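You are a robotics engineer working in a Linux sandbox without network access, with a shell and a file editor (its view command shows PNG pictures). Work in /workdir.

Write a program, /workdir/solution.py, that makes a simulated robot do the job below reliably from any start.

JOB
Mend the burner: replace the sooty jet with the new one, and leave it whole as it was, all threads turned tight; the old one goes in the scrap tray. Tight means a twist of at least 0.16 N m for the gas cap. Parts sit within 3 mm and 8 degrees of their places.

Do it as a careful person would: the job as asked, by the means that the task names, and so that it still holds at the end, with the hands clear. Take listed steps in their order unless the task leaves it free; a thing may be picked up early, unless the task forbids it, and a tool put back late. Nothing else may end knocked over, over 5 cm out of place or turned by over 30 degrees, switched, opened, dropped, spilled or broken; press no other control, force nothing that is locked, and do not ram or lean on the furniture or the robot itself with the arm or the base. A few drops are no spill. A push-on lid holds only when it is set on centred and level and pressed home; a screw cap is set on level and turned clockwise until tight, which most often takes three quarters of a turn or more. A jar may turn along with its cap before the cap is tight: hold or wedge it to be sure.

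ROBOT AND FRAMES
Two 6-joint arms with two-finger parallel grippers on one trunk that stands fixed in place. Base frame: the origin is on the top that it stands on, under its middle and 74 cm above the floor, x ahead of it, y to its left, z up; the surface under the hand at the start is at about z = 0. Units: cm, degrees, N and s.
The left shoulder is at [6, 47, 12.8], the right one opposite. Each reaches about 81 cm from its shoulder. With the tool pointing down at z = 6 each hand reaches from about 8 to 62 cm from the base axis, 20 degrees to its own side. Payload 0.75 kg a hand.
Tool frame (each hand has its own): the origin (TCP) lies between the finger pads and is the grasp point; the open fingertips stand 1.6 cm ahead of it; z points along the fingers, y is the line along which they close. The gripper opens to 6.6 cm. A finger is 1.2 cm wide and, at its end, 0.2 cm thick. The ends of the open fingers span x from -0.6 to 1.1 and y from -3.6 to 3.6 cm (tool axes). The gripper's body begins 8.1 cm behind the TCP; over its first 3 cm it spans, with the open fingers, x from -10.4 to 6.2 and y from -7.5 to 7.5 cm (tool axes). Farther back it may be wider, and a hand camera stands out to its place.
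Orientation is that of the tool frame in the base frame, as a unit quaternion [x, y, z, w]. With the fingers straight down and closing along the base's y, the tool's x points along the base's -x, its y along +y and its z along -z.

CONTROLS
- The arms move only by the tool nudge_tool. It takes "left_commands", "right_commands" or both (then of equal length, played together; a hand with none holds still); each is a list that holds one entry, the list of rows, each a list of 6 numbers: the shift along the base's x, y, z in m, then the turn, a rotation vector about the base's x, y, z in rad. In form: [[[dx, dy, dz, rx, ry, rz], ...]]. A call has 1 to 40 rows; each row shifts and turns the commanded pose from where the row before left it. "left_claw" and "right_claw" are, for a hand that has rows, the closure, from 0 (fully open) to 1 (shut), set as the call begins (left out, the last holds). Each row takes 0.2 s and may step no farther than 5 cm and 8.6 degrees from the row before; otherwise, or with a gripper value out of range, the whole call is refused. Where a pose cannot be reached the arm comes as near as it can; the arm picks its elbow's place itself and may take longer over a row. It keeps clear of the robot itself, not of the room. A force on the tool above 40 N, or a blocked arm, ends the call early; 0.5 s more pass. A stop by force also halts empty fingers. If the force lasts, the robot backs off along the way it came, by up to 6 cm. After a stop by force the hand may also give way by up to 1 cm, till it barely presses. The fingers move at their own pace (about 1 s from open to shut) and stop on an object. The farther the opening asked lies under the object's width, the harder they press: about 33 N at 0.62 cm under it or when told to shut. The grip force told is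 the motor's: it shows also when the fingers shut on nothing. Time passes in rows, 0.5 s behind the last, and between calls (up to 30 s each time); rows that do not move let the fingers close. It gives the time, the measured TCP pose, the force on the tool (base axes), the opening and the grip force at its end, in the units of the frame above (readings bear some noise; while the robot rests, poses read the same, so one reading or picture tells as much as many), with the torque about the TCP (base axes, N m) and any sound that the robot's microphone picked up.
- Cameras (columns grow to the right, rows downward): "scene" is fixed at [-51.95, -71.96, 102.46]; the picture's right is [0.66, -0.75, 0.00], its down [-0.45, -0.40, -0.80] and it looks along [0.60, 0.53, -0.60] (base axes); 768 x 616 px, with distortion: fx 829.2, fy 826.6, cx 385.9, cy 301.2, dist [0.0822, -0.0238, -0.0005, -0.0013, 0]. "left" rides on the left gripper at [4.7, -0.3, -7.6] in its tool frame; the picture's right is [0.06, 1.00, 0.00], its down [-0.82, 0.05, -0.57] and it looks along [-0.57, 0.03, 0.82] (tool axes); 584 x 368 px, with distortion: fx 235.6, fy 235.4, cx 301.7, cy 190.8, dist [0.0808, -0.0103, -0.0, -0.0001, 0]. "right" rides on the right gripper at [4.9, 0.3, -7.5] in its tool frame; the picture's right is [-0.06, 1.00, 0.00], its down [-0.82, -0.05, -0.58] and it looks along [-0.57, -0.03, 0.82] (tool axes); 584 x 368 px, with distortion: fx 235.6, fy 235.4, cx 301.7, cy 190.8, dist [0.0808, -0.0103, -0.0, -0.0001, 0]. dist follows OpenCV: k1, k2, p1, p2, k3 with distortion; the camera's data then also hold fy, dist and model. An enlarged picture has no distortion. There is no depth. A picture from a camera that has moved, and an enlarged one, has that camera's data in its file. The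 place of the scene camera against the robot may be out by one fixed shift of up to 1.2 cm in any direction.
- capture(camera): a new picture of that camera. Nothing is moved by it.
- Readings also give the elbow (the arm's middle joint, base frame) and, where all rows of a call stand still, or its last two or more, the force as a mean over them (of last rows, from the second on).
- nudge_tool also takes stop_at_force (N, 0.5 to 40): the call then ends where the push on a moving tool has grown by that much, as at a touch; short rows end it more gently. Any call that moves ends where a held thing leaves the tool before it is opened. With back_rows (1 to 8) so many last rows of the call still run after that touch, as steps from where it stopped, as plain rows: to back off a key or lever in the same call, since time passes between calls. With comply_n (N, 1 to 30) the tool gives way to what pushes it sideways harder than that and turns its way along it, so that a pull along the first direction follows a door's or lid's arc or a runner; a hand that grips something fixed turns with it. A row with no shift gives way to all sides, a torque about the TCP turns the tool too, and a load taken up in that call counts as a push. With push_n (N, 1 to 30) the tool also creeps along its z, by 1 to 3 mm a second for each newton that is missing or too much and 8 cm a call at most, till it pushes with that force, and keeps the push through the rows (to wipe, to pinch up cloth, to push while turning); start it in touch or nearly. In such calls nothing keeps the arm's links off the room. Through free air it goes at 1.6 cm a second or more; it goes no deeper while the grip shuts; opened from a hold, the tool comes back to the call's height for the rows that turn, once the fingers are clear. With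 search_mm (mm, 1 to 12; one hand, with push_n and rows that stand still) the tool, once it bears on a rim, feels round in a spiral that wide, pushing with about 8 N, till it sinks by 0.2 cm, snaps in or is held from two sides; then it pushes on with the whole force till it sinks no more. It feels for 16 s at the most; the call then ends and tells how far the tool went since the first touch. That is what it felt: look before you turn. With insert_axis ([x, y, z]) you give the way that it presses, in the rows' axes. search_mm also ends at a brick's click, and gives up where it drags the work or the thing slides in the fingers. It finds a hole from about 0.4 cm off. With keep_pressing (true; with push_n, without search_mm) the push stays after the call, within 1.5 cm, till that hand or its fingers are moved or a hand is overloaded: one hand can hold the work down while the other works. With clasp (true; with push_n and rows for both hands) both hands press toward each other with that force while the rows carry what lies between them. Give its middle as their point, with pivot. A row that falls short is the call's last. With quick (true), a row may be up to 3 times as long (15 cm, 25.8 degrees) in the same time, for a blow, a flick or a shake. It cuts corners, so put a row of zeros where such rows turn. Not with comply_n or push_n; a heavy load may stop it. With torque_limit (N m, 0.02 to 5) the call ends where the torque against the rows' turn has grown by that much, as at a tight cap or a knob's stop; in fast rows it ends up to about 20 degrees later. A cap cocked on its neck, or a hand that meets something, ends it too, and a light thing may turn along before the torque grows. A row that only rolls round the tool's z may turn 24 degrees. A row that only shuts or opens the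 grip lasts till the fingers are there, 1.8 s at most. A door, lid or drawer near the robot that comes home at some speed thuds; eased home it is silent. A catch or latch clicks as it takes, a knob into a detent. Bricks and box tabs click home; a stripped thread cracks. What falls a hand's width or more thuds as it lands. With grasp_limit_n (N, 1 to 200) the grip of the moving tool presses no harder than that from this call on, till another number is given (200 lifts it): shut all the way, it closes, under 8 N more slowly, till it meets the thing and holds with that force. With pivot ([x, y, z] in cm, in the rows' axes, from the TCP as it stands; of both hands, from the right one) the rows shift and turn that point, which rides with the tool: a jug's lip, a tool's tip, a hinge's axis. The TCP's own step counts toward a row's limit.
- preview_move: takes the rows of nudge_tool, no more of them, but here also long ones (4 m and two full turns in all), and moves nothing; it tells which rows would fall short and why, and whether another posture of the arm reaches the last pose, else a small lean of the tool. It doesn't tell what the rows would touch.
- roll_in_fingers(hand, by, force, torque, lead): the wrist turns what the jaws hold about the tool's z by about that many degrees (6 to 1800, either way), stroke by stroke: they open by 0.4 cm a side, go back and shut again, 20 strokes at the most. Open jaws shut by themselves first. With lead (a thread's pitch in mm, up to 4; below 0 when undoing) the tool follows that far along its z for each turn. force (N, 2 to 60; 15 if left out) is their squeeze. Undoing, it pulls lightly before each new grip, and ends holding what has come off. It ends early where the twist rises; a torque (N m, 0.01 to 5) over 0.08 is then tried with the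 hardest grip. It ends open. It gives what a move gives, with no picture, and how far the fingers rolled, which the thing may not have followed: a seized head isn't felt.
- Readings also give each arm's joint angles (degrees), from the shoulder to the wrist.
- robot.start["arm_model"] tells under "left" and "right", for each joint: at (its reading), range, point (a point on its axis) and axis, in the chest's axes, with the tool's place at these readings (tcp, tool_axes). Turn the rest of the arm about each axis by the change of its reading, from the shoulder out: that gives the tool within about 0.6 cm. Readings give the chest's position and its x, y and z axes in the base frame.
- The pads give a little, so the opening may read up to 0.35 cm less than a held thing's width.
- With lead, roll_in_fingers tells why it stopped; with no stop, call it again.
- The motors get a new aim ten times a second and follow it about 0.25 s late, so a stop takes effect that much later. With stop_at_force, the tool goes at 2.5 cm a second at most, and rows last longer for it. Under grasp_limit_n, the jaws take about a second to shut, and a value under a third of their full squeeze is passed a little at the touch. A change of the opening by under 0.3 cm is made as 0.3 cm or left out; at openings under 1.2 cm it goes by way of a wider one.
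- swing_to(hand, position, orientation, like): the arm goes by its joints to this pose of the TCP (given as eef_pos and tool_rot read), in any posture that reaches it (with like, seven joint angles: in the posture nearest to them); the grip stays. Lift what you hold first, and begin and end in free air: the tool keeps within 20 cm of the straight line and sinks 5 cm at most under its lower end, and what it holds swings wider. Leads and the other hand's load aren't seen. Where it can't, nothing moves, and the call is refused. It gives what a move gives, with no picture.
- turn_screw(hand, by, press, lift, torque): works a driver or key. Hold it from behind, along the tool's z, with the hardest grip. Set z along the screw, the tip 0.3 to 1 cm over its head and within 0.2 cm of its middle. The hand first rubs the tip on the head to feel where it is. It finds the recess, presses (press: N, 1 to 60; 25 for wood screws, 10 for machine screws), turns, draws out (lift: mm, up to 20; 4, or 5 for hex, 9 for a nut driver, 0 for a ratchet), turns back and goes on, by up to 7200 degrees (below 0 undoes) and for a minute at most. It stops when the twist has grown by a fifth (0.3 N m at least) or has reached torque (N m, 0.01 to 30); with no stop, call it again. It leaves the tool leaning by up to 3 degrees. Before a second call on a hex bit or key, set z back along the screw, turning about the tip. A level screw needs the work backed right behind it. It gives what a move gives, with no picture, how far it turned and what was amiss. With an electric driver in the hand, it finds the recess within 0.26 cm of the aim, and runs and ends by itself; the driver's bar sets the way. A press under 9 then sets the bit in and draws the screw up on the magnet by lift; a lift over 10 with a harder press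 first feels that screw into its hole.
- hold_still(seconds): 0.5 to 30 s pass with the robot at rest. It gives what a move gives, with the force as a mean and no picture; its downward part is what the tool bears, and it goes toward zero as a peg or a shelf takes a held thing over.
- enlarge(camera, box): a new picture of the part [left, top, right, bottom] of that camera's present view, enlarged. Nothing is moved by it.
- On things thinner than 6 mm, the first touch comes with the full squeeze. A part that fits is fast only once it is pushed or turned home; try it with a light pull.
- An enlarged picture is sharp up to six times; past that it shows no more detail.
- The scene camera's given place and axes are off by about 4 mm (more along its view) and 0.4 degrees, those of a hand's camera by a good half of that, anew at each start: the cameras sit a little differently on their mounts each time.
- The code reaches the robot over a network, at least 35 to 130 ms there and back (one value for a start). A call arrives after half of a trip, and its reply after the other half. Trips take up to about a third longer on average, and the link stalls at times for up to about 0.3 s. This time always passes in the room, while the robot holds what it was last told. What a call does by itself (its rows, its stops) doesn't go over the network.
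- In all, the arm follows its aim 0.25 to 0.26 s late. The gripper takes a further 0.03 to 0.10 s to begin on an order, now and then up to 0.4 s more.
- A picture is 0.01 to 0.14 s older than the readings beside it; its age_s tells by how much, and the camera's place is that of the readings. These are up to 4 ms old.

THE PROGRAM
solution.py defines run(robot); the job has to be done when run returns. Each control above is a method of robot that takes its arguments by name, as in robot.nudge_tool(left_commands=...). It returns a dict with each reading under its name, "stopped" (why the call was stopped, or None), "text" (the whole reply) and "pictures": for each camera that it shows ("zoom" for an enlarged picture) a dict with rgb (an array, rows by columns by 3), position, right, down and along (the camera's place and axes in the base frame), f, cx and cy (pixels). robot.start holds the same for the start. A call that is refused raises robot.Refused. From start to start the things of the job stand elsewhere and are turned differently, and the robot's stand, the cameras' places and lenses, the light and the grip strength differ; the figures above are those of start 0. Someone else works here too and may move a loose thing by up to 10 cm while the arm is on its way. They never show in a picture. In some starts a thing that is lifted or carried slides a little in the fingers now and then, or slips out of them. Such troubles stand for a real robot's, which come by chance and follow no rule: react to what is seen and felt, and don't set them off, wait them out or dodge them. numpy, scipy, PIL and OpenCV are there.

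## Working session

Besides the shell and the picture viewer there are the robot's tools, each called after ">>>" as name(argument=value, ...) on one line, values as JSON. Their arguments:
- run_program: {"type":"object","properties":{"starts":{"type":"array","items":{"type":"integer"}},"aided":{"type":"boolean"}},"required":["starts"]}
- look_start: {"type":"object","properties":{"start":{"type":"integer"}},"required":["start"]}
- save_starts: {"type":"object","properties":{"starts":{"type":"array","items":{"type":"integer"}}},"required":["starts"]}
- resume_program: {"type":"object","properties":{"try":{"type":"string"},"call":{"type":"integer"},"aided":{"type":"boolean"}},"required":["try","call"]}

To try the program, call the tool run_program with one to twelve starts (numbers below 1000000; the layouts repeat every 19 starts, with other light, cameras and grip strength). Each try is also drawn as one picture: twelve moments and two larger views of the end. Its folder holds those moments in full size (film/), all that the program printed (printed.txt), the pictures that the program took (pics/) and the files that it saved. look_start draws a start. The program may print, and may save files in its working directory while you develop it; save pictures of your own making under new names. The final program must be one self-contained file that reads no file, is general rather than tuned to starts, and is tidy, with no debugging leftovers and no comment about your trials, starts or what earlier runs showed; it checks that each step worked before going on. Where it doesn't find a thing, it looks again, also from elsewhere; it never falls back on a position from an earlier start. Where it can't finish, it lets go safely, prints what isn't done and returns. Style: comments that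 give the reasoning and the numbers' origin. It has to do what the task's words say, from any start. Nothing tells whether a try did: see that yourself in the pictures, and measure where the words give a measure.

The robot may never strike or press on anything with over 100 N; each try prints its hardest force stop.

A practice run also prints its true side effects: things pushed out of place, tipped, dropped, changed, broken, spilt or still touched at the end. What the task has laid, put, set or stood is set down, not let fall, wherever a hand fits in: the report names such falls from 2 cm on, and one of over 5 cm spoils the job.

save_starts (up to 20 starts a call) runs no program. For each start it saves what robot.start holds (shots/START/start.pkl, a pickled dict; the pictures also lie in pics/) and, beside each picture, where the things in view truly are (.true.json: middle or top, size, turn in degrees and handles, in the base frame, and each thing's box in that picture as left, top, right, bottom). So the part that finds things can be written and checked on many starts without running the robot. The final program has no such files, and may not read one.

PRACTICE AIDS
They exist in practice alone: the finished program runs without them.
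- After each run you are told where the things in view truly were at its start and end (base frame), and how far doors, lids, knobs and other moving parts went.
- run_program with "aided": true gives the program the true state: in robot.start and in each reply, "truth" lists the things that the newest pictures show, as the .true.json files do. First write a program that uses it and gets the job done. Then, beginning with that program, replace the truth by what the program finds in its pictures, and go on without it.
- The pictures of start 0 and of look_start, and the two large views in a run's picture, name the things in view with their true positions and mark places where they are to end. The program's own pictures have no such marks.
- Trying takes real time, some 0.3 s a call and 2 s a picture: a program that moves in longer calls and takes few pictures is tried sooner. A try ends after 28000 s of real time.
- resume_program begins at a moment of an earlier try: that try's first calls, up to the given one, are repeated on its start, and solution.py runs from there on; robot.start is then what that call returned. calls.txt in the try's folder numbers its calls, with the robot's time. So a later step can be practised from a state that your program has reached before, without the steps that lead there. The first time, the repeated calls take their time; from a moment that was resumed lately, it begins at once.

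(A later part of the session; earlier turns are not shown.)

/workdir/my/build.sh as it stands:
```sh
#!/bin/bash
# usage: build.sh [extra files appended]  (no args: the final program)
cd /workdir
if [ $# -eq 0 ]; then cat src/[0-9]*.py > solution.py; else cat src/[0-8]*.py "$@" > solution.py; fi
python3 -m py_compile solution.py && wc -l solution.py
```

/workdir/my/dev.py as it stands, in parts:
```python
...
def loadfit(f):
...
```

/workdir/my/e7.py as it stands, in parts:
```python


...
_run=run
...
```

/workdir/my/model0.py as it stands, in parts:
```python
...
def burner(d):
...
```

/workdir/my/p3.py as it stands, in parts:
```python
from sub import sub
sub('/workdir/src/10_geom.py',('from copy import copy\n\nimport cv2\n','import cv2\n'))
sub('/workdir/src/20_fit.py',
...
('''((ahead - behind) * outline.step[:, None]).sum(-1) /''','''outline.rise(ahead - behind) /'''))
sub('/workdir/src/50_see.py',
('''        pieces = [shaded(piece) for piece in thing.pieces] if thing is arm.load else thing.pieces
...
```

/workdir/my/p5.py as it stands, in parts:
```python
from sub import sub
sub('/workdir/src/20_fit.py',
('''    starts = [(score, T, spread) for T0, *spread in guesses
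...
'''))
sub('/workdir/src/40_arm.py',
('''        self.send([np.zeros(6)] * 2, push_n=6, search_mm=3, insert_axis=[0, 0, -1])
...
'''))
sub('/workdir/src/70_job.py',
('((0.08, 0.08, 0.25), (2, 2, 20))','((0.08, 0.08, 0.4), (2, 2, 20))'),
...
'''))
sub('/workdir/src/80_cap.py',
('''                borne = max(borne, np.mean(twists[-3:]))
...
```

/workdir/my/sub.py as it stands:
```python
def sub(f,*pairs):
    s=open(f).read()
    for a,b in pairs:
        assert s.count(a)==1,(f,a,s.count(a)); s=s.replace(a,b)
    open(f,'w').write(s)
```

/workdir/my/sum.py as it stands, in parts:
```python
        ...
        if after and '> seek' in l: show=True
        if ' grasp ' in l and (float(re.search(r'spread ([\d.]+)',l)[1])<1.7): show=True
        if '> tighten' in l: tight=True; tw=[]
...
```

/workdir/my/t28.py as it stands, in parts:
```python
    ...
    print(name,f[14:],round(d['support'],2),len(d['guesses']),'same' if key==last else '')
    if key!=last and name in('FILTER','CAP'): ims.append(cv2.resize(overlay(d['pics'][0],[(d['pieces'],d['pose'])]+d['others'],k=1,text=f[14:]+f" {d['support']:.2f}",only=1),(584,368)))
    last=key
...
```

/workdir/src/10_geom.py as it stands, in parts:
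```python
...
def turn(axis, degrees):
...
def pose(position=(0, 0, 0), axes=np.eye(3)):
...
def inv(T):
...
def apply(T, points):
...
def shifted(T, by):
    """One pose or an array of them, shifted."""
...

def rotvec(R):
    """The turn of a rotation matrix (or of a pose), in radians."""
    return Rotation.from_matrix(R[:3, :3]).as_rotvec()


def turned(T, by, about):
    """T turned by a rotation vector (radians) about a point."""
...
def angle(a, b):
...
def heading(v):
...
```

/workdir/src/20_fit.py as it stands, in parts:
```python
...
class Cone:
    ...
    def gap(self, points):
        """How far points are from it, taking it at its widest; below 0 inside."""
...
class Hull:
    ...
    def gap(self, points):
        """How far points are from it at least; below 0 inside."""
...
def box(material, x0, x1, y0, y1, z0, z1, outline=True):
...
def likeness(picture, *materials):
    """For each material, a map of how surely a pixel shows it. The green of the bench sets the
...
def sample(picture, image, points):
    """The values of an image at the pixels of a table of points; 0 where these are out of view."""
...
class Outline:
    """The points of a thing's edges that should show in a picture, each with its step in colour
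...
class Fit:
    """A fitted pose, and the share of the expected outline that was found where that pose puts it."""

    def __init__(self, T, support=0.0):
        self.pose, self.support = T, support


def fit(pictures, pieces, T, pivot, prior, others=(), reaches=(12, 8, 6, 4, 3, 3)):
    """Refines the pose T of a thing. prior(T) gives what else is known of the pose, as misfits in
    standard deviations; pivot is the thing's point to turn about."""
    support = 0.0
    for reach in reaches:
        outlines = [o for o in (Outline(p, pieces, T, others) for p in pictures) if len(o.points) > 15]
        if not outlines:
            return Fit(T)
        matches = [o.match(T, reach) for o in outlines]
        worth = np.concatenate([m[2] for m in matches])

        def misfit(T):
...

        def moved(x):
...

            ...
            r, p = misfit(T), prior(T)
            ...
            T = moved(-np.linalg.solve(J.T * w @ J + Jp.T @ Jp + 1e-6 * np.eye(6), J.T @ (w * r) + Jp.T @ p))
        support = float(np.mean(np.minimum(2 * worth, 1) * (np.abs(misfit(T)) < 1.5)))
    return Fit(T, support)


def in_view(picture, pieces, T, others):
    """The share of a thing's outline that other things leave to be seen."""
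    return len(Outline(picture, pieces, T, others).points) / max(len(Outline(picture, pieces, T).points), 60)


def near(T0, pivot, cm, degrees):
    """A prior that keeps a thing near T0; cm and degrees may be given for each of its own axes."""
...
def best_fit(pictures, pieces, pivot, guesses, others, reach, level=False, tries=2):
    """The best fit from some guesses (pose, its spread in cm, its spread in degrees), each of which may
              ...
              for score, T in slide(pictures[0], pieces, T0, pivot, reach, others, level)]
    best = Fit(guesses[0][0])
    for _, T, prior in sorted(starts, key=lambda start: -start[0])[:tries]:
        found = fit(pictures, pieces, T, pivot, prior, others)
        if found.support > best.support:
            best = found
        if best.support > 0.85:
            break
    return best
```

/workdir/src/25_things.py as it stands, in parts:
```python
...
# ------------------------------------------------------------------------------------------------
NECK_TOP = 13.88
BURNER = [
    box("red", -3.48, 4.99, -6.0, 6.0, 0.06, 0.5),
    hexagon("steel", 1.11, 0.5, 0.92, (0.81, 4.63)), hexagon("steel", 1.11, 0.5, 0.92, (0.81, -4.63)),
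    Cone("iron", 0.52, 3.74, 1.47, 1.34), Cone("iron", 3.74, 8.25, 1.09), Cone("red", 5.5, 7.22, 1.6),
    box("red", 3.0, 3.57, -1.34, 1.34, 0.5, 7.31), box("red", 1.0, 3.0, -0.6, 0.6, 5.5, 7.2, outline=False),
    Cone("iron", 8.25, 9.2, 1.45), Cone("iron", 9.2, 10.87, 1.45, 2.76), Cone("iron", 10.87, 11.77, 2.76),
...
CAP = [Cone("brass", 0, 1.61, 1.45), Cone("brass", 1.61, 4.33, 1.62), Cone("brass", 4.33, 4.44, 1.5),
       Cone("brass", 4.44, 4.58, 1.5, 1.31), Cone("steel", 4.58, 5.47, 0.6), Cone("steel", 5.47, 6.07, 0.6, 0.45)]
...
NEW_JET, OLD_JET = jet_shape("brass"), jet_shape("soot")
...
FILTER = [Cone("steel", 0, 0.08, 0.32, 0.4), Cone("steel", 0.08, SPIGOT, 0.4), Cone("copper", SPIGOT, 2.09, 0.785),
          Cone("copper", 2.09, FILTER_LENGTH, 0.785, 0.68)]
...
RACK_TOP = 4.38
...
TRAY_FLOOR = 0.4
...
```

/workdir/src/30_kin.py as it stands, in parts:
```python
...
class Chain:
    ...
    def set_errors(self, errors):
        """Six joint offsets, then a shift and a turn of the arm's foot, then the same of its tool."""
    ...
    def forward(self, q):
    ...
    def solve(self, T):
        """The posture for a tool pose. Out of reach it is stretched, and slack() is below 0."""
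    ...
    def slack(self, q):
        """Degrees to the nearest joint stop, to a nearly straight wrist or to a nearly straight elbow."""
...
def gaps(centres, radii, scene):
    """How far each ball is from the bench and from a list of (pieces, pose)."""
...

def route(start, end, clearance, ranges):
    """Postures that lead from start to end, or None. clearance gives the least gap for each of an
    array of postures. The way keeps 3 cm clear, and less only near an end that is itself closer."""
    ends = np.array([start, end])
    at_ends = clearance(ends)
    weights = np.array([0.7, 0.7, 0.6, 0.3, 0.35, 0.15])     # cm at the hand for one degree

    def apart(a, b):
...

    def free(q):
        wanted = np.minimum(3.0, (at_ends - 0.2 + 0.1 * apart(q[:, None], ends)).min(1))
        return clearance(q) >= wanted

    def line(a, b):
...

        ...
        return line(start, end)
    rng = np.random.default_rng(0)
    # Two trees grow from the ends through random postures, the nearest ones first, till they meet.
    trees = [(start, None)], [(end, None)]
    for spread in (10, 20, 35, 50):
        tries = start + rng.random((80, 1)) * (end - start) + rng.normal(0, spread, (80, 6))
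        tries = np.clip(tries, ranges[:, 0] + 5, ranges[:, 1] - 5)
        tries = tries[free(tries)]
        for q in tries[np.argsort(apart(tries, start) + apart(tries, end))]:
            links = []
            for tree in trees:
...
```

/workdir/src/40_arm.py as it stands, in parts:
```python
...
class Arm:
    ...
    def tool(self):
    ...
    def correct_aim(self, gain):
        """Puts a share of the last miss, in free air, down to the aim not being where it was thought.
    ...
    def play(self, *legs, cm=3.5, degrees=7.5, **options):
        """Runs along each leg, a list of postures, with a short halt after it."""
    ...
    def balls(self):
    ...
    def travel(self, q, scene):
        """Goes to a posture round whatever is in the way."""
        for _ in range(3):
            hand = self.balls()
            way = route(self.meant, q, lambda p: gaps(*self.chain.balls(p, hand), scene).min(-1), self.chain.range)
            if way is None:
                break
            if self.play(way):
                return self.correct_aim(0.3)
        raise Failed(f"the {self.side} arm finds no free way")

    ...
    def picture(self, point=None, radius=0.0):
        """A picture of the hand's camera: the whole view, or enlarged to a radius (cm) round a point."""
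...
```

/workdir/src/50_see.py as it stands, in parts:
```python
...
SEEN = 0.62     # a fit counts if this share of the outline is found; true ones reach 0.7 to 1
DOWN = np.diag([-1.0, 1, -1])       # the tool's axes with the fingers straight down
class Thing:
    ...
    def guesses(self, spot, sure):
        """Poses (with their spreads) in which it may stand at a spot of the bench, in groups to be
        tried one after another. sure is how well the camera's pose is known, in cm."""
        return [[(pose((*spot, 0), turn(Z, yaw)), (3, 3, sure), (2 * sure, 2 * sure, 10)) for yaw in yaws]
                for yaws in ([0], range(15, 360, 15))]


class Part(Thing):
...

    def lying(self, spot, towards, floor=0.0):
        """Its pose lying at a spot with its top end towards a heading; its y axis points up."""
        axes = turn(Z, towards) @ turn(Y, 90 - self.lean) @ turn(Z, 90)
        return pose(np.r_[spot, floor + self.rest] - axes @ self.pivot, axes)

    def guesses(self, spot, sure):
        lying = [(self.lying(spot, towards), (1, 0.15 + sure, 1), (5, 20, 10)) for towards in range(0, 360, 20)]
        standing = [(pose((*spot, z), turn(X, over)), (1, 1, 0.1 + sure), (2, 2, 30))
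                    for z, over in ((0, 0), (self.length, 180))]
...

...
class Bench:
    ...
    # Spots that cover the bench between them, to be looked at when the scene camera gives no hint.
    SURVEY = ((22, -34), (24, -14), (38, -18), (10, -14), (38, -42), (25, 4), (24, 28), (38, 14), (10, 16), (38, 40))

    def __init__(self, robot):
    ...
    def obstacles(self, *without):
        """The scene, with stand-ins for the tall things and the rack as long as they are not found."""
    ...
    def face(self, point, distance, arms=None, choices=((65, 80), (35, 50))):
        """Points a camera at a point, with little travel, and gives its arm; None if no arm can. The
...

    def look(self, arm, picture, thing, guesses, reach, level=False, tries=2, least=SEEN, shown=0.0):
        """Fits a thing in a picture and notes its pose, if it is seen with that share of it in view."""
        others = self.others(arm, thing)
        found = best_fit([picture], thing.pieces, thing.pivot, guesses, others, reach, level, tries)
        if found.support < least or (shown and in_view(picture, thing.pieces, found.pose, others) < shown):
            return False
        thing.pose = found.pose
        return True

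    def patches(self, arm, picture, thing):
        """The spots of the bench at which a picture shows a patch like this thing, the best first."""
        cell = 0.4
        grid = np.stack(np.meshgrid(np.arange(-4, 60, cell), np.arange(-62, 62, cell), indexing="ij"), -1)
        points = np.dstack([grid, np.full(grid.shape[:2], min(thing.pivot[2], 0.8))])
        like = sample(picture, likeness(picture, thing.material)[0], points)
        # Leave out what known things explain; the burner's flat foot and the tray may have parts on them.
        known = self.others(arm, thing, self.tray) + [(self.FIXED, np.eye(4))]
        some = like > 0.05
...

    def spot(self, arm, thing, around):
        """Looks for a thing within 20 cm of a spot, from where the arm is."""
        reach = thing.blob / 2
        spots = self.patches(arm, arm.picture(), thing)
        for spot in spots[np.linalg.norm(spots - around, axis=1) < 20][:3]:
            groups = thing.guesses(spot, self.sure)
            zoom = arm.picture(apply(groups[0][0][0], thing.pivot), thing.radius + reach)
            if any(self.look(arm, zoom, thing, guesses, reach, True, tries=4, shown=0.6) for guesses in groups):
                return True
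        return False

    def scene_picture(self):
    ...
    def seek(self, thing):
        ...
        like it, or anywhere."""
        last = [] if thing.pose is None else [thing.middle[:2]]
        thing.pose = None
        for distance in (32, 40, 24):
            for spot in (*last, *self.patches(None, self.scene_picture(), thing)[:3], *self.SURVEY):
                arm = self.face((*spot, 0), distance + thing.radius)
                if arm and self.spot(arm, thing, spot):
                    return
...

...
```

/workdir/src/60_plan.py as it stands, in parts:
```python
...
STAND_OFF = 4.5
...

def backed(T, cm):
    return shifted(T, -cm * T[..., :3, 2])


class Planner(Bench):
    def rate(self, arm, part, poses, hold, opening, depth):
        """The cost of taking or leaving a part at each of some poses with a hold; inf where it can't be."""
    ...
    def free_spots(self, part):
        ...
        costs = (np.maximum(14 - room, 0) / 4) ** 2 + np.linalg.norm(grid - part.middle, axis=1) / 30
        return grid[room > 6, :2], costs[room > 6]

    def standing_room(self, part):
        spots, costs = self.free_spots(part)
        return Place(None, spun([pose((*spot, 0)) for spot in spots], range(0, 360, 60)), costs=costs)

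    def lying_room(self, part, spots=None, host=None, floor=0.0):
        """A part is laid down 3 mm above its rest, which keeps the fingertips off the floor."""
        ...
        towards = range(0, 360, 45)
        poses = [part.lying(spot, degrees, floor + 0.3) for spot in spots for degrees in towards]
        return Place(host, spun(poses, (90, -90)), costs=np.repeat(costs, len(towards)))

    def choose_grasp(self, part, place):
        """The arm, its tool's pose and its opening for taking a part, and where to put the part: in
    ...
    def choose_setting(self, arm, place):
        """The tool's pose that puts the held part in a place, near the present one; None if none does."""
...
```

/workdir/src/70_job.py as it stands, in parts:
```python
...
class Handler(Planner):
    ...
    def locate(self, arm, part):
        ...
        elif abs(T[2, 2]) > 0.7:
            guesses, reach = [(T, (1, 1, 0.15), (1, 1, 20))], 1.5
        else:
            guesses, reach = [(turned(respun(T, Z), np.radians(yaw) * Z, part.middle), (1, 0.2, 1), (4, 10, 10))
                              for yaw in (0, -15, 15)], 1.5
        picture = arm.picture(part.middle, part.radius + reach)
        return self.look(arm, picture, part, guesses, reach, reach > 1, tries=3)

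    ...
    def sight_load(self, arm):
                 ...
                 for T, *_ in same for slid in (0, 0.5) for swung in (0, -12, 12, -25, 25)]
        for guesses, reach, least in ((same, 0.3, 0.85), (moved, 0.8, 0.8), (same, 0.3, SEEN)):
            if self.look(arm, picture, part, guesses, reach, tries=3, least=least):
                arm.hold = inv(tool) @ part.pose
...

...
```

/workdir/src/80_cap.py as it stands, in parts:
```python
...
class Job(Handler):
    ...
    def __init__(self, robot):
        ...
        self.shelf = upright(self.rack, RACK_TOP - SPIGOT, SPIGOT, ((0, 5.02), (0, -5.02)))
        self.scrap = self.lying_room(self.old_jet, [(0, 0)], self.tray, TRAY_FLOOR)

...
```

```bash
cd /workdir/my && export OMP_NUM_THREADS=1 && sed -i "s/if ' grasp ' in l and/if '  grasp ' in l and/" sum.py && cat > off.py <<'E'
from dev import *
import dev
class Fake:
    Refused=RuntimeError
def job_at(run,tag):
    start=eval(open(f'/workdir/runs/{run}/snap_start.txt').read()); st=eval(open(f'/workdir/runs/{run}/snap_{tag}.txt').read())
    for k,p in start['pictures'].items(): p['rgb']=np.zeros((368,584,3),np.uint8)
    r=Fake(); r.start=start; job=Job(r); job.sure=.15
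    for t in job.things:
        T,p=st['things'][t.name]; t.pose=None if T is None else np.array(T); t.place=p and getattr(job,p)
    for a,d in zip(job.arms,st['arms']):
        for k,v in d.items(): setattr(a,k,np.array(v) if isinstance(v,list) else v)
        a.load=None; a.chain.set_errors(a.errors)
        if a.side==st['active']: job.active=a
    return job
def carry(job,part,goal):
    arm,T,op,place=job.choose_grasp(part,goal); arm.hold=inv(T)@part.pose; arm.load=part; arm.opening=part.width-.1
    depth=part.place.depth if part.place else 0
    arm.q=arm.meant=arm.chain.solve(shifted(T,(depth+3)*Z)); part.pose=arm.tool@arm.hold
    S=job.choose_setting(arm,place); q=arm.chain.solve(shifted(S,(place.depth+2.5)*Z))
    return arm,q
E
cat > t33.py <<'E'
from off import *
for run,pose_ in (('023_start20',None),('023_start28',((18.82,1.39),195.9))):
    job=job_at(run,'take_filter_out'); jet=job.old_jet
    if pose_: jet.place=None; jet.pose=jet.lying(*pose_)
    arm,q=carry(job,jet,job.scrap); hand=arm.balls(); scene=job.obstacles(jet)
    cl=lambda p: gaps(*arm.chain.balls(p,hand),scene).min(-1)
    print(run,arm.q.round(),q.round(),cl(np.array([arm.q,q])),[(t.name,t.pose[:3,3].round()) for t in job.things if t.pose is not None])
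    print(cl(np.linspace(arm.q,q,25)).round(1)); t=time.time(); w=route(arm.q,q,cl,arm.chain.range); print(w is not None and len(w),time.time()-t)
    print(gaps(*arm.chain.balls(q,hand),scene).round(1)); print(gaps(*arm.chain.balls(arm.q,hand),scene).round(1))
E
python3 t33.py
```

```text
023_start20 [-39.  17. 102. -93.  74. -60.] [-23. -20. 146.  -6.  51. -23.] [2.597 1.443] [('burner', array([27.,  2.,  0.])), ('rack', array([ 27., -31.,  -0.])), ('scrap tray', array([26., 38.,  0.])), ('leaflet', array([67., 12.,  0.])), ('gas cap', array([ 10., -18.,   0.])), ('gas filter', array([ 27., -36.,   4.])), ('sooty jet', array([27.,  2., 17.])), ('new jet', array([ 44., -16.,   0.]))]
[2.6 1.6 1.2 1.2 1.6 2.8 3.6 5.1 6.6 7.4 7.6 7.  6.4 5.8 5.3 4.9 4.  2.5 0.9 0.6 0.4 0.8 1.7 1.7 1.4]
42 0.40355944633483887
[ 3.   2.3  1.7  2.7  1.4  2.4  2.3  3.8  3.7  5.4  5.3  7.4  7.3  3.   2.3  1.7  2.7  1.4  2.4  2.3  3.8  3.7  5.4  5.3  7.4  7.3  9.5  9.5  9.5  9.5  9.5  9.4  9.4  9.   7.8  7.1  9.7 11.5  6.
  8.4 10.4 12.4  1.7  2.3  2.5  1.7 14.8 19.8 24.8 22.8 19.8 16.8 14.4 12.9 12.8]
[ 6.9  7.6  8.2  7.   8.2  6.9  8.1  6.9  8.4  7.2  9.   7.3  9.4  6.9  7.6  8.2  7.   8.2  6.9  8.1  6.9  8.4  7.2  9.   7.3  9.4  7.   7.   7.   7.   7.  10.  10.  10.  10.  10.   7.5  8.1 13.3
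 12.   5.7  7.   2.6  3.9  5.1  6.4 12.7 17.5 22.4 22.6 21.4 18.6 15.7 12.9 10. ]
023_start28 [-78.  20. 100.   2.  45. -96.] [-37. -14. 140.  -0.  51. -36.] [1.834 1.677] [('burner', array([27., -3.,  0.])), ('rack', array([ 27., -36.,  -0.])), ('scrap tray', array([27., 33.,  0.])), ('leaflet', array([54., -2.,  0.])), ('gas cap', array([ 10., -18.,   0.])), ('gas filter', array([ 27., -31.,   4.])), ('sooty jet', array([21.,  2.,  3.])), ('new jet', array([ 36., -13.,   0.]))]
[1.8 2.1 2.2 1.7 1.8 1.9 2.1 3.3 3.7 3.8 3.8 3.9 3.9 3.9 3.4 2.5 1.7 0.9 0.6 0.5 0.4 0.7 1.  1.3 1.7]
False 1.166707992553711
[ 3.1  2.4  1.7  2.7  1.7  2.6  2.6  4.   4.   5.6  5.6  7.6  7.6  3.1  2.4  1.7  2.7  1.7  2.6  2.6  4.   4.   5.6  5.6  7.6  7.6  9.7  9.7  9.7  9.7  9.7  9.7  9.7  9.7  9.7  9.2 11.3 14.3  8.2
 10.7 10.6 12.6  1.7  2.3  2.5  1.7 15.  20.  25.  23.1 20.1 17.5 15.6 14.9 15.5]
[ 3.3  3.3  3.3  4.   4.   4.8  4.7  5.5  5.9  6.9  6.8  6.9  6.   3.7  3.7  3.7  4.6  4.5  5.2  5.5  5.6  6.5  4.6  6.3  4.7  6.4  4.2  5.   5.9  6.8  7.3  6.4  7.2  6.6  6.6  7.1  6.   6.3  3.4
  5.5  3.2  3.   1.8  2.5  2.7  2.9 12.3 17.1 21.3 18.5 15.  11.7  8.9  6.7  5.5]
```

```bash
cd /workdir && awk '/DROP gas filter/{f=1} /SNAP take_filter_out/{exit} f' runs/023_start20/log.txt | grep -E "fit|truth|grasp|STOP|home_in" | cut -c1-150; cd runs/023_start20; python3 ../../my/tile.py 3 584 $(ls fit04[5-9]a_FILTER.jpg fit05*a_FILTER.jpg 2>/dev/null) ../023_start22/fit031a_FILTER.jpg
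```

```text
 278.2 #148     truth gas filter [29.3, -6.4, 1.1] 67.0 179
 279.7 #149     truth gas filter [29.4, -6.3, 1.1] 68.0 180
 283.6 #155   fit42 FILTER sup 0.45 at [26.02 -3.14  0.78] moved [-0.38  0.06 -0.  ] rot [ 0.2 -1.7  0.9] z [1.   0.02 0.03] 0.4s
 283.6 #156   fit43 FILTER sup 0.20 at [30.74 -0.24  0.77] moved [-0.46  0.96 -0.01] rot [ 0.  -1.4  0.2] z [1.   0.   0.03] 0.4s
 283.6 #157   fit44 FILTER sup 0.23 at [28.6   6.86  0.73] moved [-0.6  -0.34 -0.05] rot [ 0.3 -0.  26.7] z [0.89 0.45 0.  ] 0.4s
 290.8 #162   fit45 FILTER sup 0.65 at [23.86  5.56  0.83] moved [-0.14  0.76  0.05] rot [  -0.2   -0.1 -168.2] z [-0.98 -0.2   0.  ] 0.3s
 290.8 #163   fit46 FILTER sup 1.00 at [29.16 -6.41  1.12] moved [-0.04  0.39  0.34] rot [-69.2 -68.8 -69.2] z [ 0.   -0.01  1.  ] 0.3s
 290.8 #163   grasp right slant -15 spread 1.80 lean 15 side 0 [52. 27. 93. 22. 58. 88.] 
 301.6 #166   fit47 FILTER sup 1.00 at [29.21 -6.19  1.12] moved [ 0.06  0.22 -0.  ] rot [0.  0.  1.4] z [ 0.01 -0.01  1.  ] 0.1s
 308.6 #168   home_in 0.12 [ 0.04 -0.04  0.17] [ 0.09  0.04 -0.04] rot [-0.1  0.1 -0. ]
 312.7 #170     truth gas filter [29.3, -6.4, 2.0] 68.0 180
 314.3 #171     truth gas filter [29.3, -6.5, 4.0] 68.0 180
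 317.8 #172     truth gas filter [27.0, -36.4, 7.9] 144.0 180
 317.8 #173   fit48 RACK sup 0.92 at [ 26.77 -30.82   4.33] moved [-0.2   0.13  0.03] rot [ 0. -0. -0.] z [ 0. -0.  1.] 0.1s
 317.8 #174   fit49 FILTER sup 0.93 at [ 27.01 -36.38   7.34] moved [-0.05 -0.03 -0.44] rot [ 0.9 -0.5  7.5] z [-0.   -0.02  1.  ] 0.1s
 320.8 #175     truth gas filter [27.0, -36.0, 6.3] 143.0 180
 320.8 #175   home_in 0.08 [ 0.03 -0.03 -0.03] rot [ 0.2 -0.2 -0.3]
 322.4 #176     truth gas filter [27.1, -36.0, 5.5] 144.0 180
 325.6 #179   fit50 RACK sup 0.92 at [ 26.96 -30.99   4.32] moved [-0.   -0.04  0.01] rot [-0.  0. -0.] z [ 0. -0.  1.] 0.1s
 325.6 #180   fit51 FILTER sup 0.99 at [ 27.09 -36.     4.73] moved [ 0.1  -0.03  0.02] rot [ 0.  -0.1 -1.7] z [-0. -0.  1.] 0.1s
```

View /workdir/my/t.png

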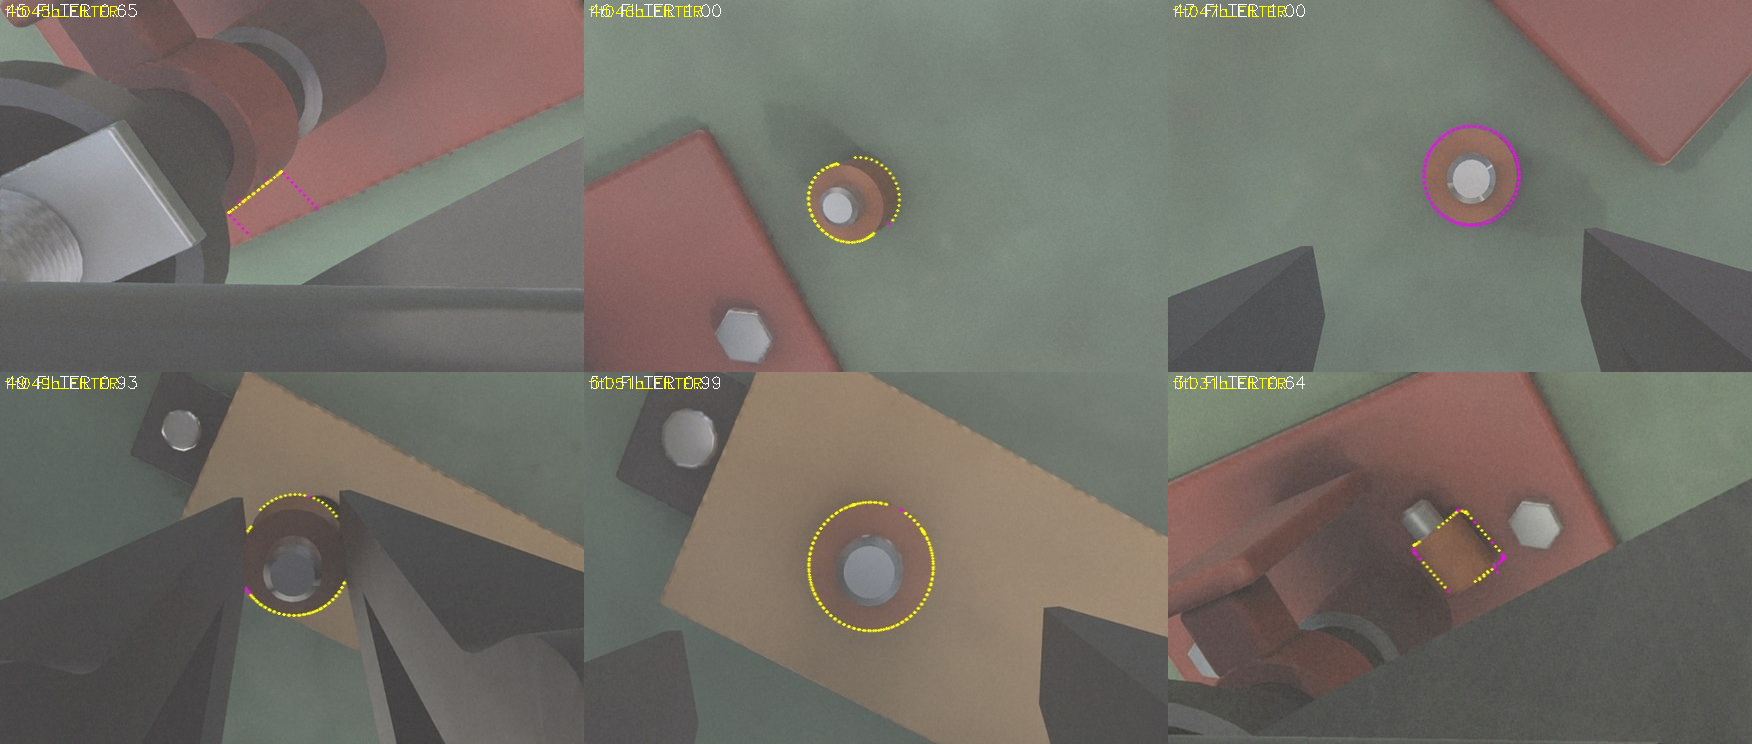

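```bash
cd /workdir/my && export OMP_NUM_THREADS=1 && cp -r ../src old/src_v2 && cat > p6.py <<'E'
from sub import sub
sub('/workdir/src/20_fit.py',
('''    """A fitted pose, and the share of the expected outline that was found where that pose puts it."""

    def __init__(self, T, support=0.0):
        self.pose, self.support = T, support
''','''    """A fitted pose, and the share of the expected outline that was found where that pose puts it.
    Of two poses that both fit, the one that explains more edges has more weight."""

    def __init__(self, T, support=0.0, points=0):
        self.pose, self.support, self.weight = T, support, points * (support - 0.5)
'''),
('''    support = 0.0
    for reach in reaches:
''','''    for reach in reaches:
'''),
('''        support = float(np.mean(np.minimum(2 * worth, 1) * (np.abs(misfit(T)) < 1.5)))
    return Fit(T, support)
''','''    return Fit(T, np.mean(np.minimum(2 * worth, 1) * (np.abs(misfit(T)) < 1.5)), len(worth))
'''),
('''    best = Fit(guesses[0][0])
    for _, T, prior in sorted(starts, key=lambda start: -start[0])[:tries]:
        found = fit(pictures, pieces, T, pivot, prior, others)
        if found.support > best.support:
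            best = found
        if best.support > 0.85:
            break
    return best
''','''    starts.sort(key=lambda start: -start[0])
    fits = [fit(pictures, pieces, T, pivot, prior, others) for _, T, prior in starts[:tries]]
    return max(fits, key=lambda found: found.weight, default=Fit(guesses[0][0]))
'''))
E
python3 p6.py; cat > t34.py <<'E'
from dev import *
import re
NAME=dict(FILTER='gas filter',CAP='gas cap',OLD_JET='sooty jet',NEW_JET='new jet')
for name in NAME:
  for f in fits('02[013]*',name):
    d=loadfit(f)
    if len(d['guesses'])!=20: continue
    n=int(f[-7:-4]); tr=None; L=open(f[:f.rfind('/')]+'/log.txt').read().split('\n')
    for l in L:
        m=re.search(r'truth '+NAME[name]+r' (\[.*?\]) (\S+) (\S+)',l)
        if m: tr=(np.array(eval(m[1])),m[2],m[3])
        if f' fit{n} ' in l: break
    off=tr and np.linalg.norm(apply(d['guesses'][0][0],d['pivot'])[:2]-tr[0][:2])
    row=[]
    for tries in (4,12):
        t=time.time(); r=best_fit(d['pics'],d['pieces'],d['pivot'],d['guesses'],d['others'],d['reach'],True,tries)
        row.append(f"{r.support:.2f} w{r.weight:.0f} v{in_view(d['pics'][0],d['pieces'],r.pose,d['others']):.1f} h{heading(r.pose[:3,2]):.0f} t{angle(r.pose[:3,2],Z):.0f}")
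    true=off is not None and off<2.5
    if true and name=='NEW_JET' and r.support>.85 and row[0]==row[1] or not true and r.support<.5: continue
    print(name,f[14:].replace('start','')[:-4],f"{d['support']:.2f}",'TRUE' if true else 'false',tr[1:] if true else '',*row if row[0]!=row[1] else row[:1],sep=' | ')
print(time.time()-t)
E
python3 t34.py
```

```text
FILTER | 020_7/fit043 | 0.91 | false |  | 0.86 w12 v0.3 h-89 t90 | 0.94 w15 v0.3 h-89 t91
FILTER | 023_20/fit045 | 0.65 | false |  | 0.64 w6 v0.4 h-168 t91
FILTER | 023_20/fit046 | 1.00 | TRUE | ('68.0', '180') | 0.99 w58 v1.0 h122 t180
FILTER | 023_21/fit031 | 0.97 | TRUE | ('148.0', '90') | 0.97 w59 v1.0 h-122 t90
FILTER | 023_21/fit060 | 0.96 | TRUE | ('-28.0', '90') | 0.96 w60 v1.0 h-117 t90
FILTER | 023_22/fit031 | 0.64 | TRUE | ('-79.0', '90') | 0.64 w10 v0.6 h12 t91 | 0.66 w16 v0.8 h-169 t88
FILTER | 023_23/fit030 | 0.92 | TRUE | ('-46.0', '90') | 0.92 w27 v1.0 h44 t91
FILTER | 023_23/fit055 | 0.78 | TRUE | ('-106.0', '90') | 0.78 w32 v1.0 h164 t91
FILTER | 023_26/fit028 | 0.60 | TRUE | ('-24.0', '90') | 0.60 w15 v1.0 h67 t97
FILTER | 023_26/fit029 | 0.65 | TRUE | ('-24.0', '90') | 0.65 w10 v0.5 h-114 t90 | 0.84 w28 v0.7 h-113 t87
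FILTER | 023_26/fit030 | 0.71 | TRUE | ('-24.0', '90') | 0.71 w28 v1.0 h-113 t85
FILTER | 023_26/fit038 | 0.79 | TRUE | ('-90.0', '90') | 0.79 w40 v1.0 h0 t90
FILTER | 023_26/fit065 | 0.53 | false |  | 0.53 w1 v0.4 h174 t1
FILTER | 023_26/fit068 | 0.74 | TRUE | ('-80.0', '90') | 0.74 w25 v1.0 h100 t89 | 0.72 w27 v1.0 h-169 t90
FILTER | 023_26/fit070 | 0.79 | TRUE | ('-80.0', '90') | 0.79 w34 v1.0 h-169 t90
FILTER | 023_28/fit027 | 0.98 | TRUE | ('-2.0', '90') | 0.98 w62 v1.0 h-92 t90 | 0.99 w63 v1.0 h-92 t90
CAP | 021_16/fit057 | 0.98 | TRUE | ('3.0', '0') | 0.98 w61 v1.0 h-64 t0
CAP | 023_20/fit034 | 1.00 | false |  | 1.00 w28 v0.3 h-173 t86
CAP | 023_20/fit035 | 0.89 | TRUE | ('99.0', '90') | 0.89 w84 v1.0 h-170 t90
CAP | 023_21/fit021 | 0.52 | TRUE | ('62.0', '90') | 0.52 w1 v0.2 h-111 t0 | 0.76 w25 v0.5 h-31 t84
CAP | 023_21/fit022 | 0.60 | TRUE | ('62.0', '90') | 0.60 w12 v0.7 h-27 t86
CAP | 023_21/fit023 | 0.86 | TRUE | ('62.0', '90') | 0.86 w62 v1.0 h-28 t90
CAP | 023_21/fit074 | 0.98 | TRUE | ('-71.0', '90') | 0.98 w28 v0.3 h19 t91 | 1.00 w29 v0.3 h20 t91
CAP | 023_21/fit075 | 0.99 | TRUE | ('-71.0', '90') | 0.99 w36 v0.4 h19 t92
CAP | 023_21/fit076 | 0.99 | TRUE | ('-71.0', '90') | 0.99 w84 v1.0 h19 t90
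CAP | 023_22/fit022 | 0.92 | TRUE | ('-45.0', '90') | 0.92 w39 v0.5 h45 t90
CAP | 023_22/fit023 | 0.82 | TRUE | ('-45.0', '90') | 0.82 w56 v1.0 h44 t90
CAP | 023_23/fit020 | 0.83 | TRUE | ('26.0', '90') | 0.83 w44 v0.8 h118 t86
CAP | 023_23/fit067 | 0.93 | TRUE | ('85.0', '90') | 0.93 w36 v0.4 h-5 t91
CAP | 023_23/fit068 | 0.93 | TRUE | ('85.0', '90') | 0.93 w51 v0.6 h-5 t91 | 0.93 w52 v0.6 h-5 t91
CAP | 023_23/fit069 | 0.90 | TRUE | ('85.0', '90') | 0.91 w78 v1.0 h-5 t90
CAP | 023_26/fit020 | 0.83 | TRUE | ('-131.0', '90') | 0.83 w57 v1.0 h-40 t91
CAP | 023_26/fit083 | 0.99 | TRUE | ('90.0', '90') | 0.99 w43 v0.5 h1 t92
CAP | 023_26/fit084 | 0.98 | TRUE | ('90.0', '90') | 0.98 w47 v0.5 h1 t92
CAP | 023_26/fit085 | 0.94 | TRUE | ('90.0', '90') | 0.94 w38 v0.4 h2 t92
CAP | 023_26/fit086 | 0.97 | TRUE | ('90.0', '90') | 0.97 w54 v0.6 h1 t91
CAP | 023_26/fit087 | 0.77 | TRUE | ('90.0', '90') | 0.77 w16 v1.0 h-89 t91
CAP | 023_26/fit089 | 0.82 | TRUE | ('90.0', '90') | 0.82 w59 v1.0 h0 t89
CAP | 023_28/fit020 | 1.00 | TRUE | ('60.0', '0') | 1.00 w67 v1.0 h-3 t0
OLD_JET | 023_21/fit042 | 0.58 | false |  | 0.58 w5 v0.4 h0 t78
OLD_JET | 023_21/fit044 | 0.91 | TRUE | ('-94.0', '81') | 0.91 w53 v1.0 h1 t81
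OLD_JET | 023_23/fit038 | 0.80 | TRUE | ('-156.0', '81') | 0.80 w37 v1.0 h-61 t81
OLD_JET | 023_26/fit047 | 0.41 | TRUE | ('-110.0', '83') | 0.00 w-0 v0.0 h-104 t180 | 0.96 w53 v0.8 h70 t84
OLD_JET | 023_26/fit048 | 0.91 | TRUE | ('-110.0', '83') | 0.91 w45 v0.8 h70 t84
OLD_JET | 023_28/fit035 | 0.63 | false |  | 0.63 w2 v0.1 h110 t81
OLD_JET | 023_28/fit036 | 0.85 | TRUE | ('111.0', '81') | 0.85 w48 v1.0 h-164 t82
NEW_JET | 020_0/fit019 | 0.49 | TRUE | ('98.0', '71') | 0.54 w3 v0.4 h168 t0 | 0.70 w27 v1.0 h98 t75
NEW_JET | 020_0/fit020 | 0.84 | TRUE | ('98.0', '71') | 0.84 w45 v1.0 h97 t73
NEW_JET | 021_13/fit017 | 0.81 | TRUE | ('36.0', '81') | 0.86 w46 v1.0 h36 t82 | 0.86 w50 v1.0 h36 t82
NEW_JET | 021_14/fit017 | 0.83 | TRUE | ('-65.0', '81') | 0.83 w52 v1.0 h-66 t82 | 0.84 w53 v1.0 h-66 t82
NEW_JET | 023_21/fit015 | 0.83 | TRUE | ('81.0', '81') | 0.83 w26 v0.5 h82 t80
NEW_JET | 023_23/fit045 | 0.85 | TRUE | ('-48.0', '81') | 0.85 w49 v1.0 h47 t81 | 0.90 w55 v1.0 h47 t81
NEW_JET | 023_28/fit015 | 0.82 | TRUE | ('-148.0', '81') | 0.82 w50 v1.0 h-148 t81
0.8951373100280762
```

```bash
cd /workdir/my && export OMP_NUM_THREADS=1 && cat > p7.py <<'E'
from sub import sub
sub('/workdir/src/20_fit.py',
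('''def in_view(picture, pieces, T, others):
    """The share of a thing's outline that other things leave to be seen."""
    return len(Outline(picture, pieces, T, others).points) / max(len(Outline(picture, pieces, T).points), 60)


''',''))
sub('/workdir/src/30_kin.py',
('''def route(start, end, clearance, ranges):
    """Postures that lead from start to end, or None. clearance gives the least gap for each of an
    array of postures. The way keeps 3 cm clear, and less only near an end that is itself closer."""
    ends = np.array([start, end])
''','''def route(chain, start, end, clearance, margin):
    """Postures that lead from start to end, or None. clearance gives the least gap for each of an
    array of postures. The way keeps a margin (cm), and less only near an end that is itself closer."""
    ends = np.array([start, end])
'''),
('''        wanted = np.minimum(3.0, (at_ends - 0.2 + 0.1 * apart(q[:, None], ends)).min(1))
        return clearance(q) >= wanted
''','''        wanted = np.minimum(margin, (at_ends - 0.2 + margin / 30 * apart(q[:, None], ends)).min(1))
        return clearance(q) >= wanted
'''),
('''    rng = np.random.default_rng(0)
    # Two trees grow from the ends through random postures, the nearest ones first, till they meet.
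    trees = [(start, None)], [(end, None)]
    for spread in (10, 20, 35, 50):
        tries = start + rng.random((80, 1)) * (end - start) + rng.normal(0, spread, (80, 6))
        tries = np.clip(tries, ranges[:, 0] + 5, ranges[:, 1] - 5)
        tries = tries[free(tries)]
        for q in tries[np.argsort(apart(tries, start) + apart(tries, end))]:
''','''    # Two trees grow from the ends till they meet: through postures above and behind the ends, then
    # through random ones, the nearest first.
    rng, tools = np.random.default_rng(0), chain.forward(ends)
    batches = [chain.solve(np.vstack([shifted(backed(tools, back), up * Z) for back in (0, 6) for up in (4, 9, 16)]))] + [
        start + rng.random((80, 1)) * (end - start) + rng.normal(0, spread, (80, 6)) for spread in (10, 20, 35, 50)]
    trees = [(start, None)], [(end, None)]
    for tries in batches:
        tries = tries[free(tries) & (chain.slack(tries) > 4)]
        for q in tries[np.argsort(apart(tries, start) + apart(tries, end))]:
'''))
sub('/workdir/src/10_geom.py',
('''def rotvec(R):''','''def backed(T, cm):
    """One pose or an array of them, drawn back along its z."""
    return shifted(T, -cm * T[..., :3, 2])


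def rotvec(R):'''))
sub('/workdir/src/60_plan.py',
('''def backed(T, cm):
    return shifted(T, -cm * T[..., :3, 2])


''',''))
sub('/workdir/src/40_arm.py',
('''        for _ in range(3):
            hand = self.balls()
            way = route(self.meant, q, lambda p: gaps(*self.chain.balls(p, hand), scene).min(-1), self.chain.range)
            if way is None:
                break
            if self.play(way):
                return self.correct_aim(0.3)
''','''        hand = self.balls()
        for margin in (3, 1.5, 0.7, 0.7):
            way = route(self.chain, self.meant, q, lambda p: gaps(*self.chain.balls(p, hand), scene).min(-1), margin)
            if way is not None and self.play(way):
                return self.correct_aim(0.3)
'''))
sub('/workdir/src/50_see.py',
('''        """Poses (with their spreads) in which it may stand at a spot of the bench, in groups to be
        tried one after another. sure is how well the camera's pose is known, in cm."""
        return [[(pose((*spot, 0), turn(Z, yaw)),''','''        """Poses (with their spreads) in which it may rest at a spot, in groups to be tried one after
        another. sure is how well the camera's pose is known, in cm."""
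        return [[(pose((*spot[:2], 0), turn(Z, yaw)),'''),
('''    def lying(self, spot, towards, floor=0.0):
''','''    def lying(self, spot, towards):
'''),
('pose(np.r_[spot, floor + self.rest] - axes @ self.pivot, axes)','pose(spot + self.rest * Z - axes @ self.pivot, axes)'),
('(pose((*spot, z), turn(X, over)),','(pose(spot + z * Z, turn(X, over)),'),
('''    def look(self, arm, picture, thing, guesses, reach, level=False, tries=2, least=SEEN, shown=0.0):
        """Fits a thing in a picture and notes its pose, if it is seen with that share of it in view."""
        others = self.others(arm, thing)
        found = best_fit([picture], thing.pieces, thing.pivot, guesses, others, reach, level, tries)
        if found.support < least or (shown and in_view(picture, thing.pieces, found.pose, others) < shown):
            return False
        thing.pose = found.pose
        return True
''','''    def look(self, arm, picture, thing, guesses, reach, level=False, tries=2, support=SEEN, weight=0):
        """Fits a thing in a picture, and notes its pose if the fit has that support and weight."""
        found = best_fit([picture], thing.pieces, thing.pivot, guesses, self.others(arm, thing), reach, level, tries)
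        seen = found.support >= support and found.weight >= weight
        if seen:
            thing.pose = found.pose
        return seen
'''),
('''        grid = np.stack(np.meshgrid(np.arange(-4, 60, cell), np.arange(-62, 62, cell), indexing="ij"), -1)
        points = np.dstack([grid, np.full(grid.shape[:2], min(thing.pivot[2], 0.8))])
        like = sample(picture, likeness(picture, thing.material)[0], points)
        # Leave out what known things explain; the burner's flat foot and the tray may have parts on them.
''','''        x, y = np.meshgrid(np.arange(-4, 60, cell), np.arange(-62, 62, cell), indexing="ij")
        grid = np.dstack([x, y, 0 * x])
        for flat, top in ((self.burner, FOOT_TOP), (self.tray, TRAY_FLOOR), (self.rack, RACK_TOP)):
            if flat.pose is not None:
                grid[flat.pieces[0].gap(apply(inv(flat.pose), grid + 0.2 * Z)) < 0, 2] = top
        points = grid + 0.8 * Z
        like = sample(picture, likeness(picture, thing.material)[0], points)
        # Leave out what known things hide; the tray may have been moved.
'''),
('''        """The spots of the bench at which a picture shows a patch like this thing, the best first."""
''','''        """The spots at which a picture shows a patch like this thing, the best first. They lie on
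        the bench, or on the flat top of what stands there."""
'''),
('''        """Looks for a thing within 20 cm of a spot, from where the arm is."""
        reach = thing.blob / 2
        spots = self.patches(arm, arm.picture(), thing)
        for spot in spots[np.linalg.norm(spots - around, axis=1) < 20][:3]:
            groups = thing.guesses(spot, self.sure)
            zoom = arm.picture(apply(groups[0][0][0], thing.pivot), thing.radius + reach)
            if any(self.look(arm, zoom, thing, guesses, reach, True, tries=4, shown=0.6) for guesses in groups):
                return True
        return False
''','''        """Looks for a thing within 20 cm of a spot: from where the arm is, and then closely at each patch.
        Chance likenesses have weights of up to 16, a part in plain view has 30 to 80."""
        reach = thing.blob / 2
        spots = self.patches(arm, arm.picture(), thing)
        for spot in spots[np.linalg.norm(spots - around, axis=1) < 20][:3]:
            groups = thing.guesses(spot, self.sure)
            middle = apply(groups[0][0][0], thing.pivot)
            if isinstance(thing, Part):
                arm = self.face(middle, 14 + 2 * thing.radius) or arm
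            zoom = arm.picture(middle, thing.radius + reach)
            if any(self.look(arm, zoom, thing, guesses, reach, True, tries=min(len(guesses), 10) + 1, weight=20)
                   for guesses in groups):
                return True
        return False
'''),
('''        last = [] if thing.pose is None else [thing.middle[:2]]
''','''        last = [] if thing.pose is None else [thing.middle * (1, 1, 0)]
'''),
('''*self.SURVEY):
                arm = self.face((*spot, 0), distance + thing.radius)
''','''*self.SURVEY):
                arm = self.face(spot, distance + thing.radius)
'''),
('''    SURVEY = ((22, -34), (24, -14), (38, -18), (10, -14), (38, -42), (25, 4), (24, 28), (38, 14), (10, 16), (38, 40))
''','''    SURVEY = [np.array([x, y, 0.0]) for x, y in ((22, -34), (24, -14), (38, -18), (10, -14), (38, -42),
                                                 (25, 4), (24, 28), (38, 14), (10, 16), (38, 40))]
'''))
sub('/workdir/src/25_things.py',
('NECK_TOP = 13.88\n','FOOT_TOP, NECK_TOP = 0.5, 13.88\n'),
('''    box("red", -3.48, 4.99, -6.0, 6.0, 0.06, 0.5),''','''    box("red", -3.48, 4.99, -6.0, 6.0, 0.06, FOOT_TOP),'''))
sub('/workdir/src/60_plan.py',
('''        return grid[room > 6, :2], costs[room > 6]''','''        return grid[room > 6] * (1, 1, 0), costs[room > 6]'''),
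('[pose((*spot, 0)) for spot in spots]','[pose(spot) for spot in spots]'),
('def lying_room(self, part, spots=None, host=None, floor=0.0):','def lying_room(self, part, spots=None, host=None):'),
('part.lying(spot, degrees, floor + 0.3)','part.lying(spot + 0.3 * Z, degrees)'))
sub('/workdir/src/80_cap.py',('self.lying_room(self.old_jet, [(0, 0)], self.tray, TRAY_FLOOR)','self.lying_room(self.old_jet, [TRAY_FLOOR * Z], self.tray)'))
sub('/workdir/src/70_job.py',
('tries=3, least=least)','tries=3, support=support)'),('for guesses, reach, least in','for guesses, reach, support in'),
('''            guesses, reach = [(T, (1, 1, 0.15), (1, 1, 20))], 1.5
''','''            guesses, reach = [(turned(T, over * T[:3, 0], part.middle), (1, 1, 0.15), (1, 1, 20)) for over in (0, np.pi)], 1.5
'''),
('for yaw in (0, -15, 15)], 1.5','for yaw in (0, -15, 15, 180)], 1.5'),
('reach > 1, tries=3)','reach > 1, tries=4)'))
E
python3 p7.py; cat > t35.py <<'E'
from off import *
rng=np.random.default_rng(int(sys.argv[1])); bad=0; N=0; T0=time.time()
for run in ('021_start7','021_start11','021_start15','021_start17','021_start18','021_start16'):
  for k in range(int(sys.argv[2])):
    job=job_at(run,'take_filter_out')
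    part,goal=[(job.old_jet,job.scrap),(job.new_jet,job.neck),(job.filter,job.shelf),(job.filter,job.old_head),(job.cap,job.thread)][k%5]
    while True:
        r=rng.uniform(3,22); a=rng.uniform(0,6.283); spot=job.burner.pose[:3,3]+(r*np.cos(a),r*np.sin(a),0)
        if BURNER[0].gap(apply(inv(job.burner.pose),spot+.2*Z))<0: spot[2]=.5
        mode=rng.random(); part.place=None
        part.pose=part.lying(spot,rng.uniform(0,360)) if mode<.8 or part.hexagonal else pose(spot+part.length*Z,turn(X,180)) if part is job.filter else pose(spot)
        pts=apply(part.pose,np.linspace(.3,part.length-.3,5)[:,None]*Z)
        if min(pc.gap(apply(inv(T),pts)).min() for ps,T in job.obstacles(part) for pc in ps if pc is not BURNER[0])>part.width/2: break
    N+=1; tag=f'{run} {part.name} rel {spot-job.burner.pose[:3,3]} h{heading(part.pose[:,2]):.0f} t{angle(part.pose[:3,2],Z):.0f}'
    try:
        arm,T,op,place=job.choose_grasp(part,goal)
    except Failed: print('NO GRASP',tag); bad+=1; continue
    def way(a,b,scene):
        hand=arm.balls()
        for m in (3,1.5,.7):
            w=route(arm.chain,a,b,lambda p:gaps(*arm.chain.balls(p,hand),scene).min(-1),m)
            if w is not None: return m
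    arm.opening=rng.choice([0,3.4,6.6]); m1=way(arm.chain.solve(pose((30,arm.chain.shoulder[1],32),DOWN)),arm.chain.solve(backed(T,STAND_OFF)),job.obstacles())
    arm,q=carry(job,part,goal); m2=way(arm.q,q,job.obstacles(part))
    if (m1,m2)!=(3,3) or place is not goal: print(tag,m1,m2,'' if place is goal else 'stage')
print(N,bad,time.time()-T0)
E
python3 t35.py 0 25 > o1.txt & python3 t35.py 1 25 > o2.txt; wait; cat o1.txt o2.txt | grep -v " 3 3 stage" | cut -c1-110; grep -c stage o1.txt o2.txt
```

```text
021_start7 sooty jet rel [ -9.478 -12.569   0.   ] h138 t81 3 1.5 
021_start11 sooty jet rel [14.413 -3.793  0.   ] h-161 t81 3 1.5 
NO GRASP 021_start11 gas filter rel [-2.11   2.392  0.5  ] h-125 t90
021_start11 gas cap rel [-4.373  0.001  0.   ] h64 t90 3 None stage
021_start18 sooty jet rel [4.569 6.483 0.   ] h156 t81 3 1.5 
021_start16 gas filter rel [-5.492 -0.583  0.   ] h-76 t90 3 1.5 stage
150 1 492.46596813201904
021_start7 sooty jet rel [-14.005   6.46    0.   ] h-132 t81 3 1.5 
021_start11 gas filter rel [-4.453  0.324  0.   ] h48 t90 1.5 3 stage
021_start11 sooty jet rel [-13.571 -10.097   0.   ] h-78 t81 3 1.5 
NO GRASP 021_start15 gas filter rel [-9.837 -5.066  0.   ] h-90 t180
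NO GRASP 021_start15 sooty jet rel [-13.196  -7.798   0.   ] h19 t81
021_start17 gas filter rel [-18.061   3.838   0.   ] h103 t90 1.5 3 
021_start18 new jet rel [-14.362   0.106   0.   ] h-113 t81 1.5 3 stage
021_start18 sooty jet rel [  0.618 -20.247   0.   ] h-64 t81 3 1.5 
NO GRASP 021_start18 gas filter rel [-14.205  -0.204   0.   ] h37 t90
NO GRASP 021_start16 new jet rel [ 3.053 -3.203  0.5  ] h166 t81
150 4 464.3104588985443
o1.txt:40
o2.txt:33
```

```bash
cd /workdir && my/build.sh my/dbg.py src/90_run.py my/e7.py my/e8.py
```

```text
1764 solution.py
```

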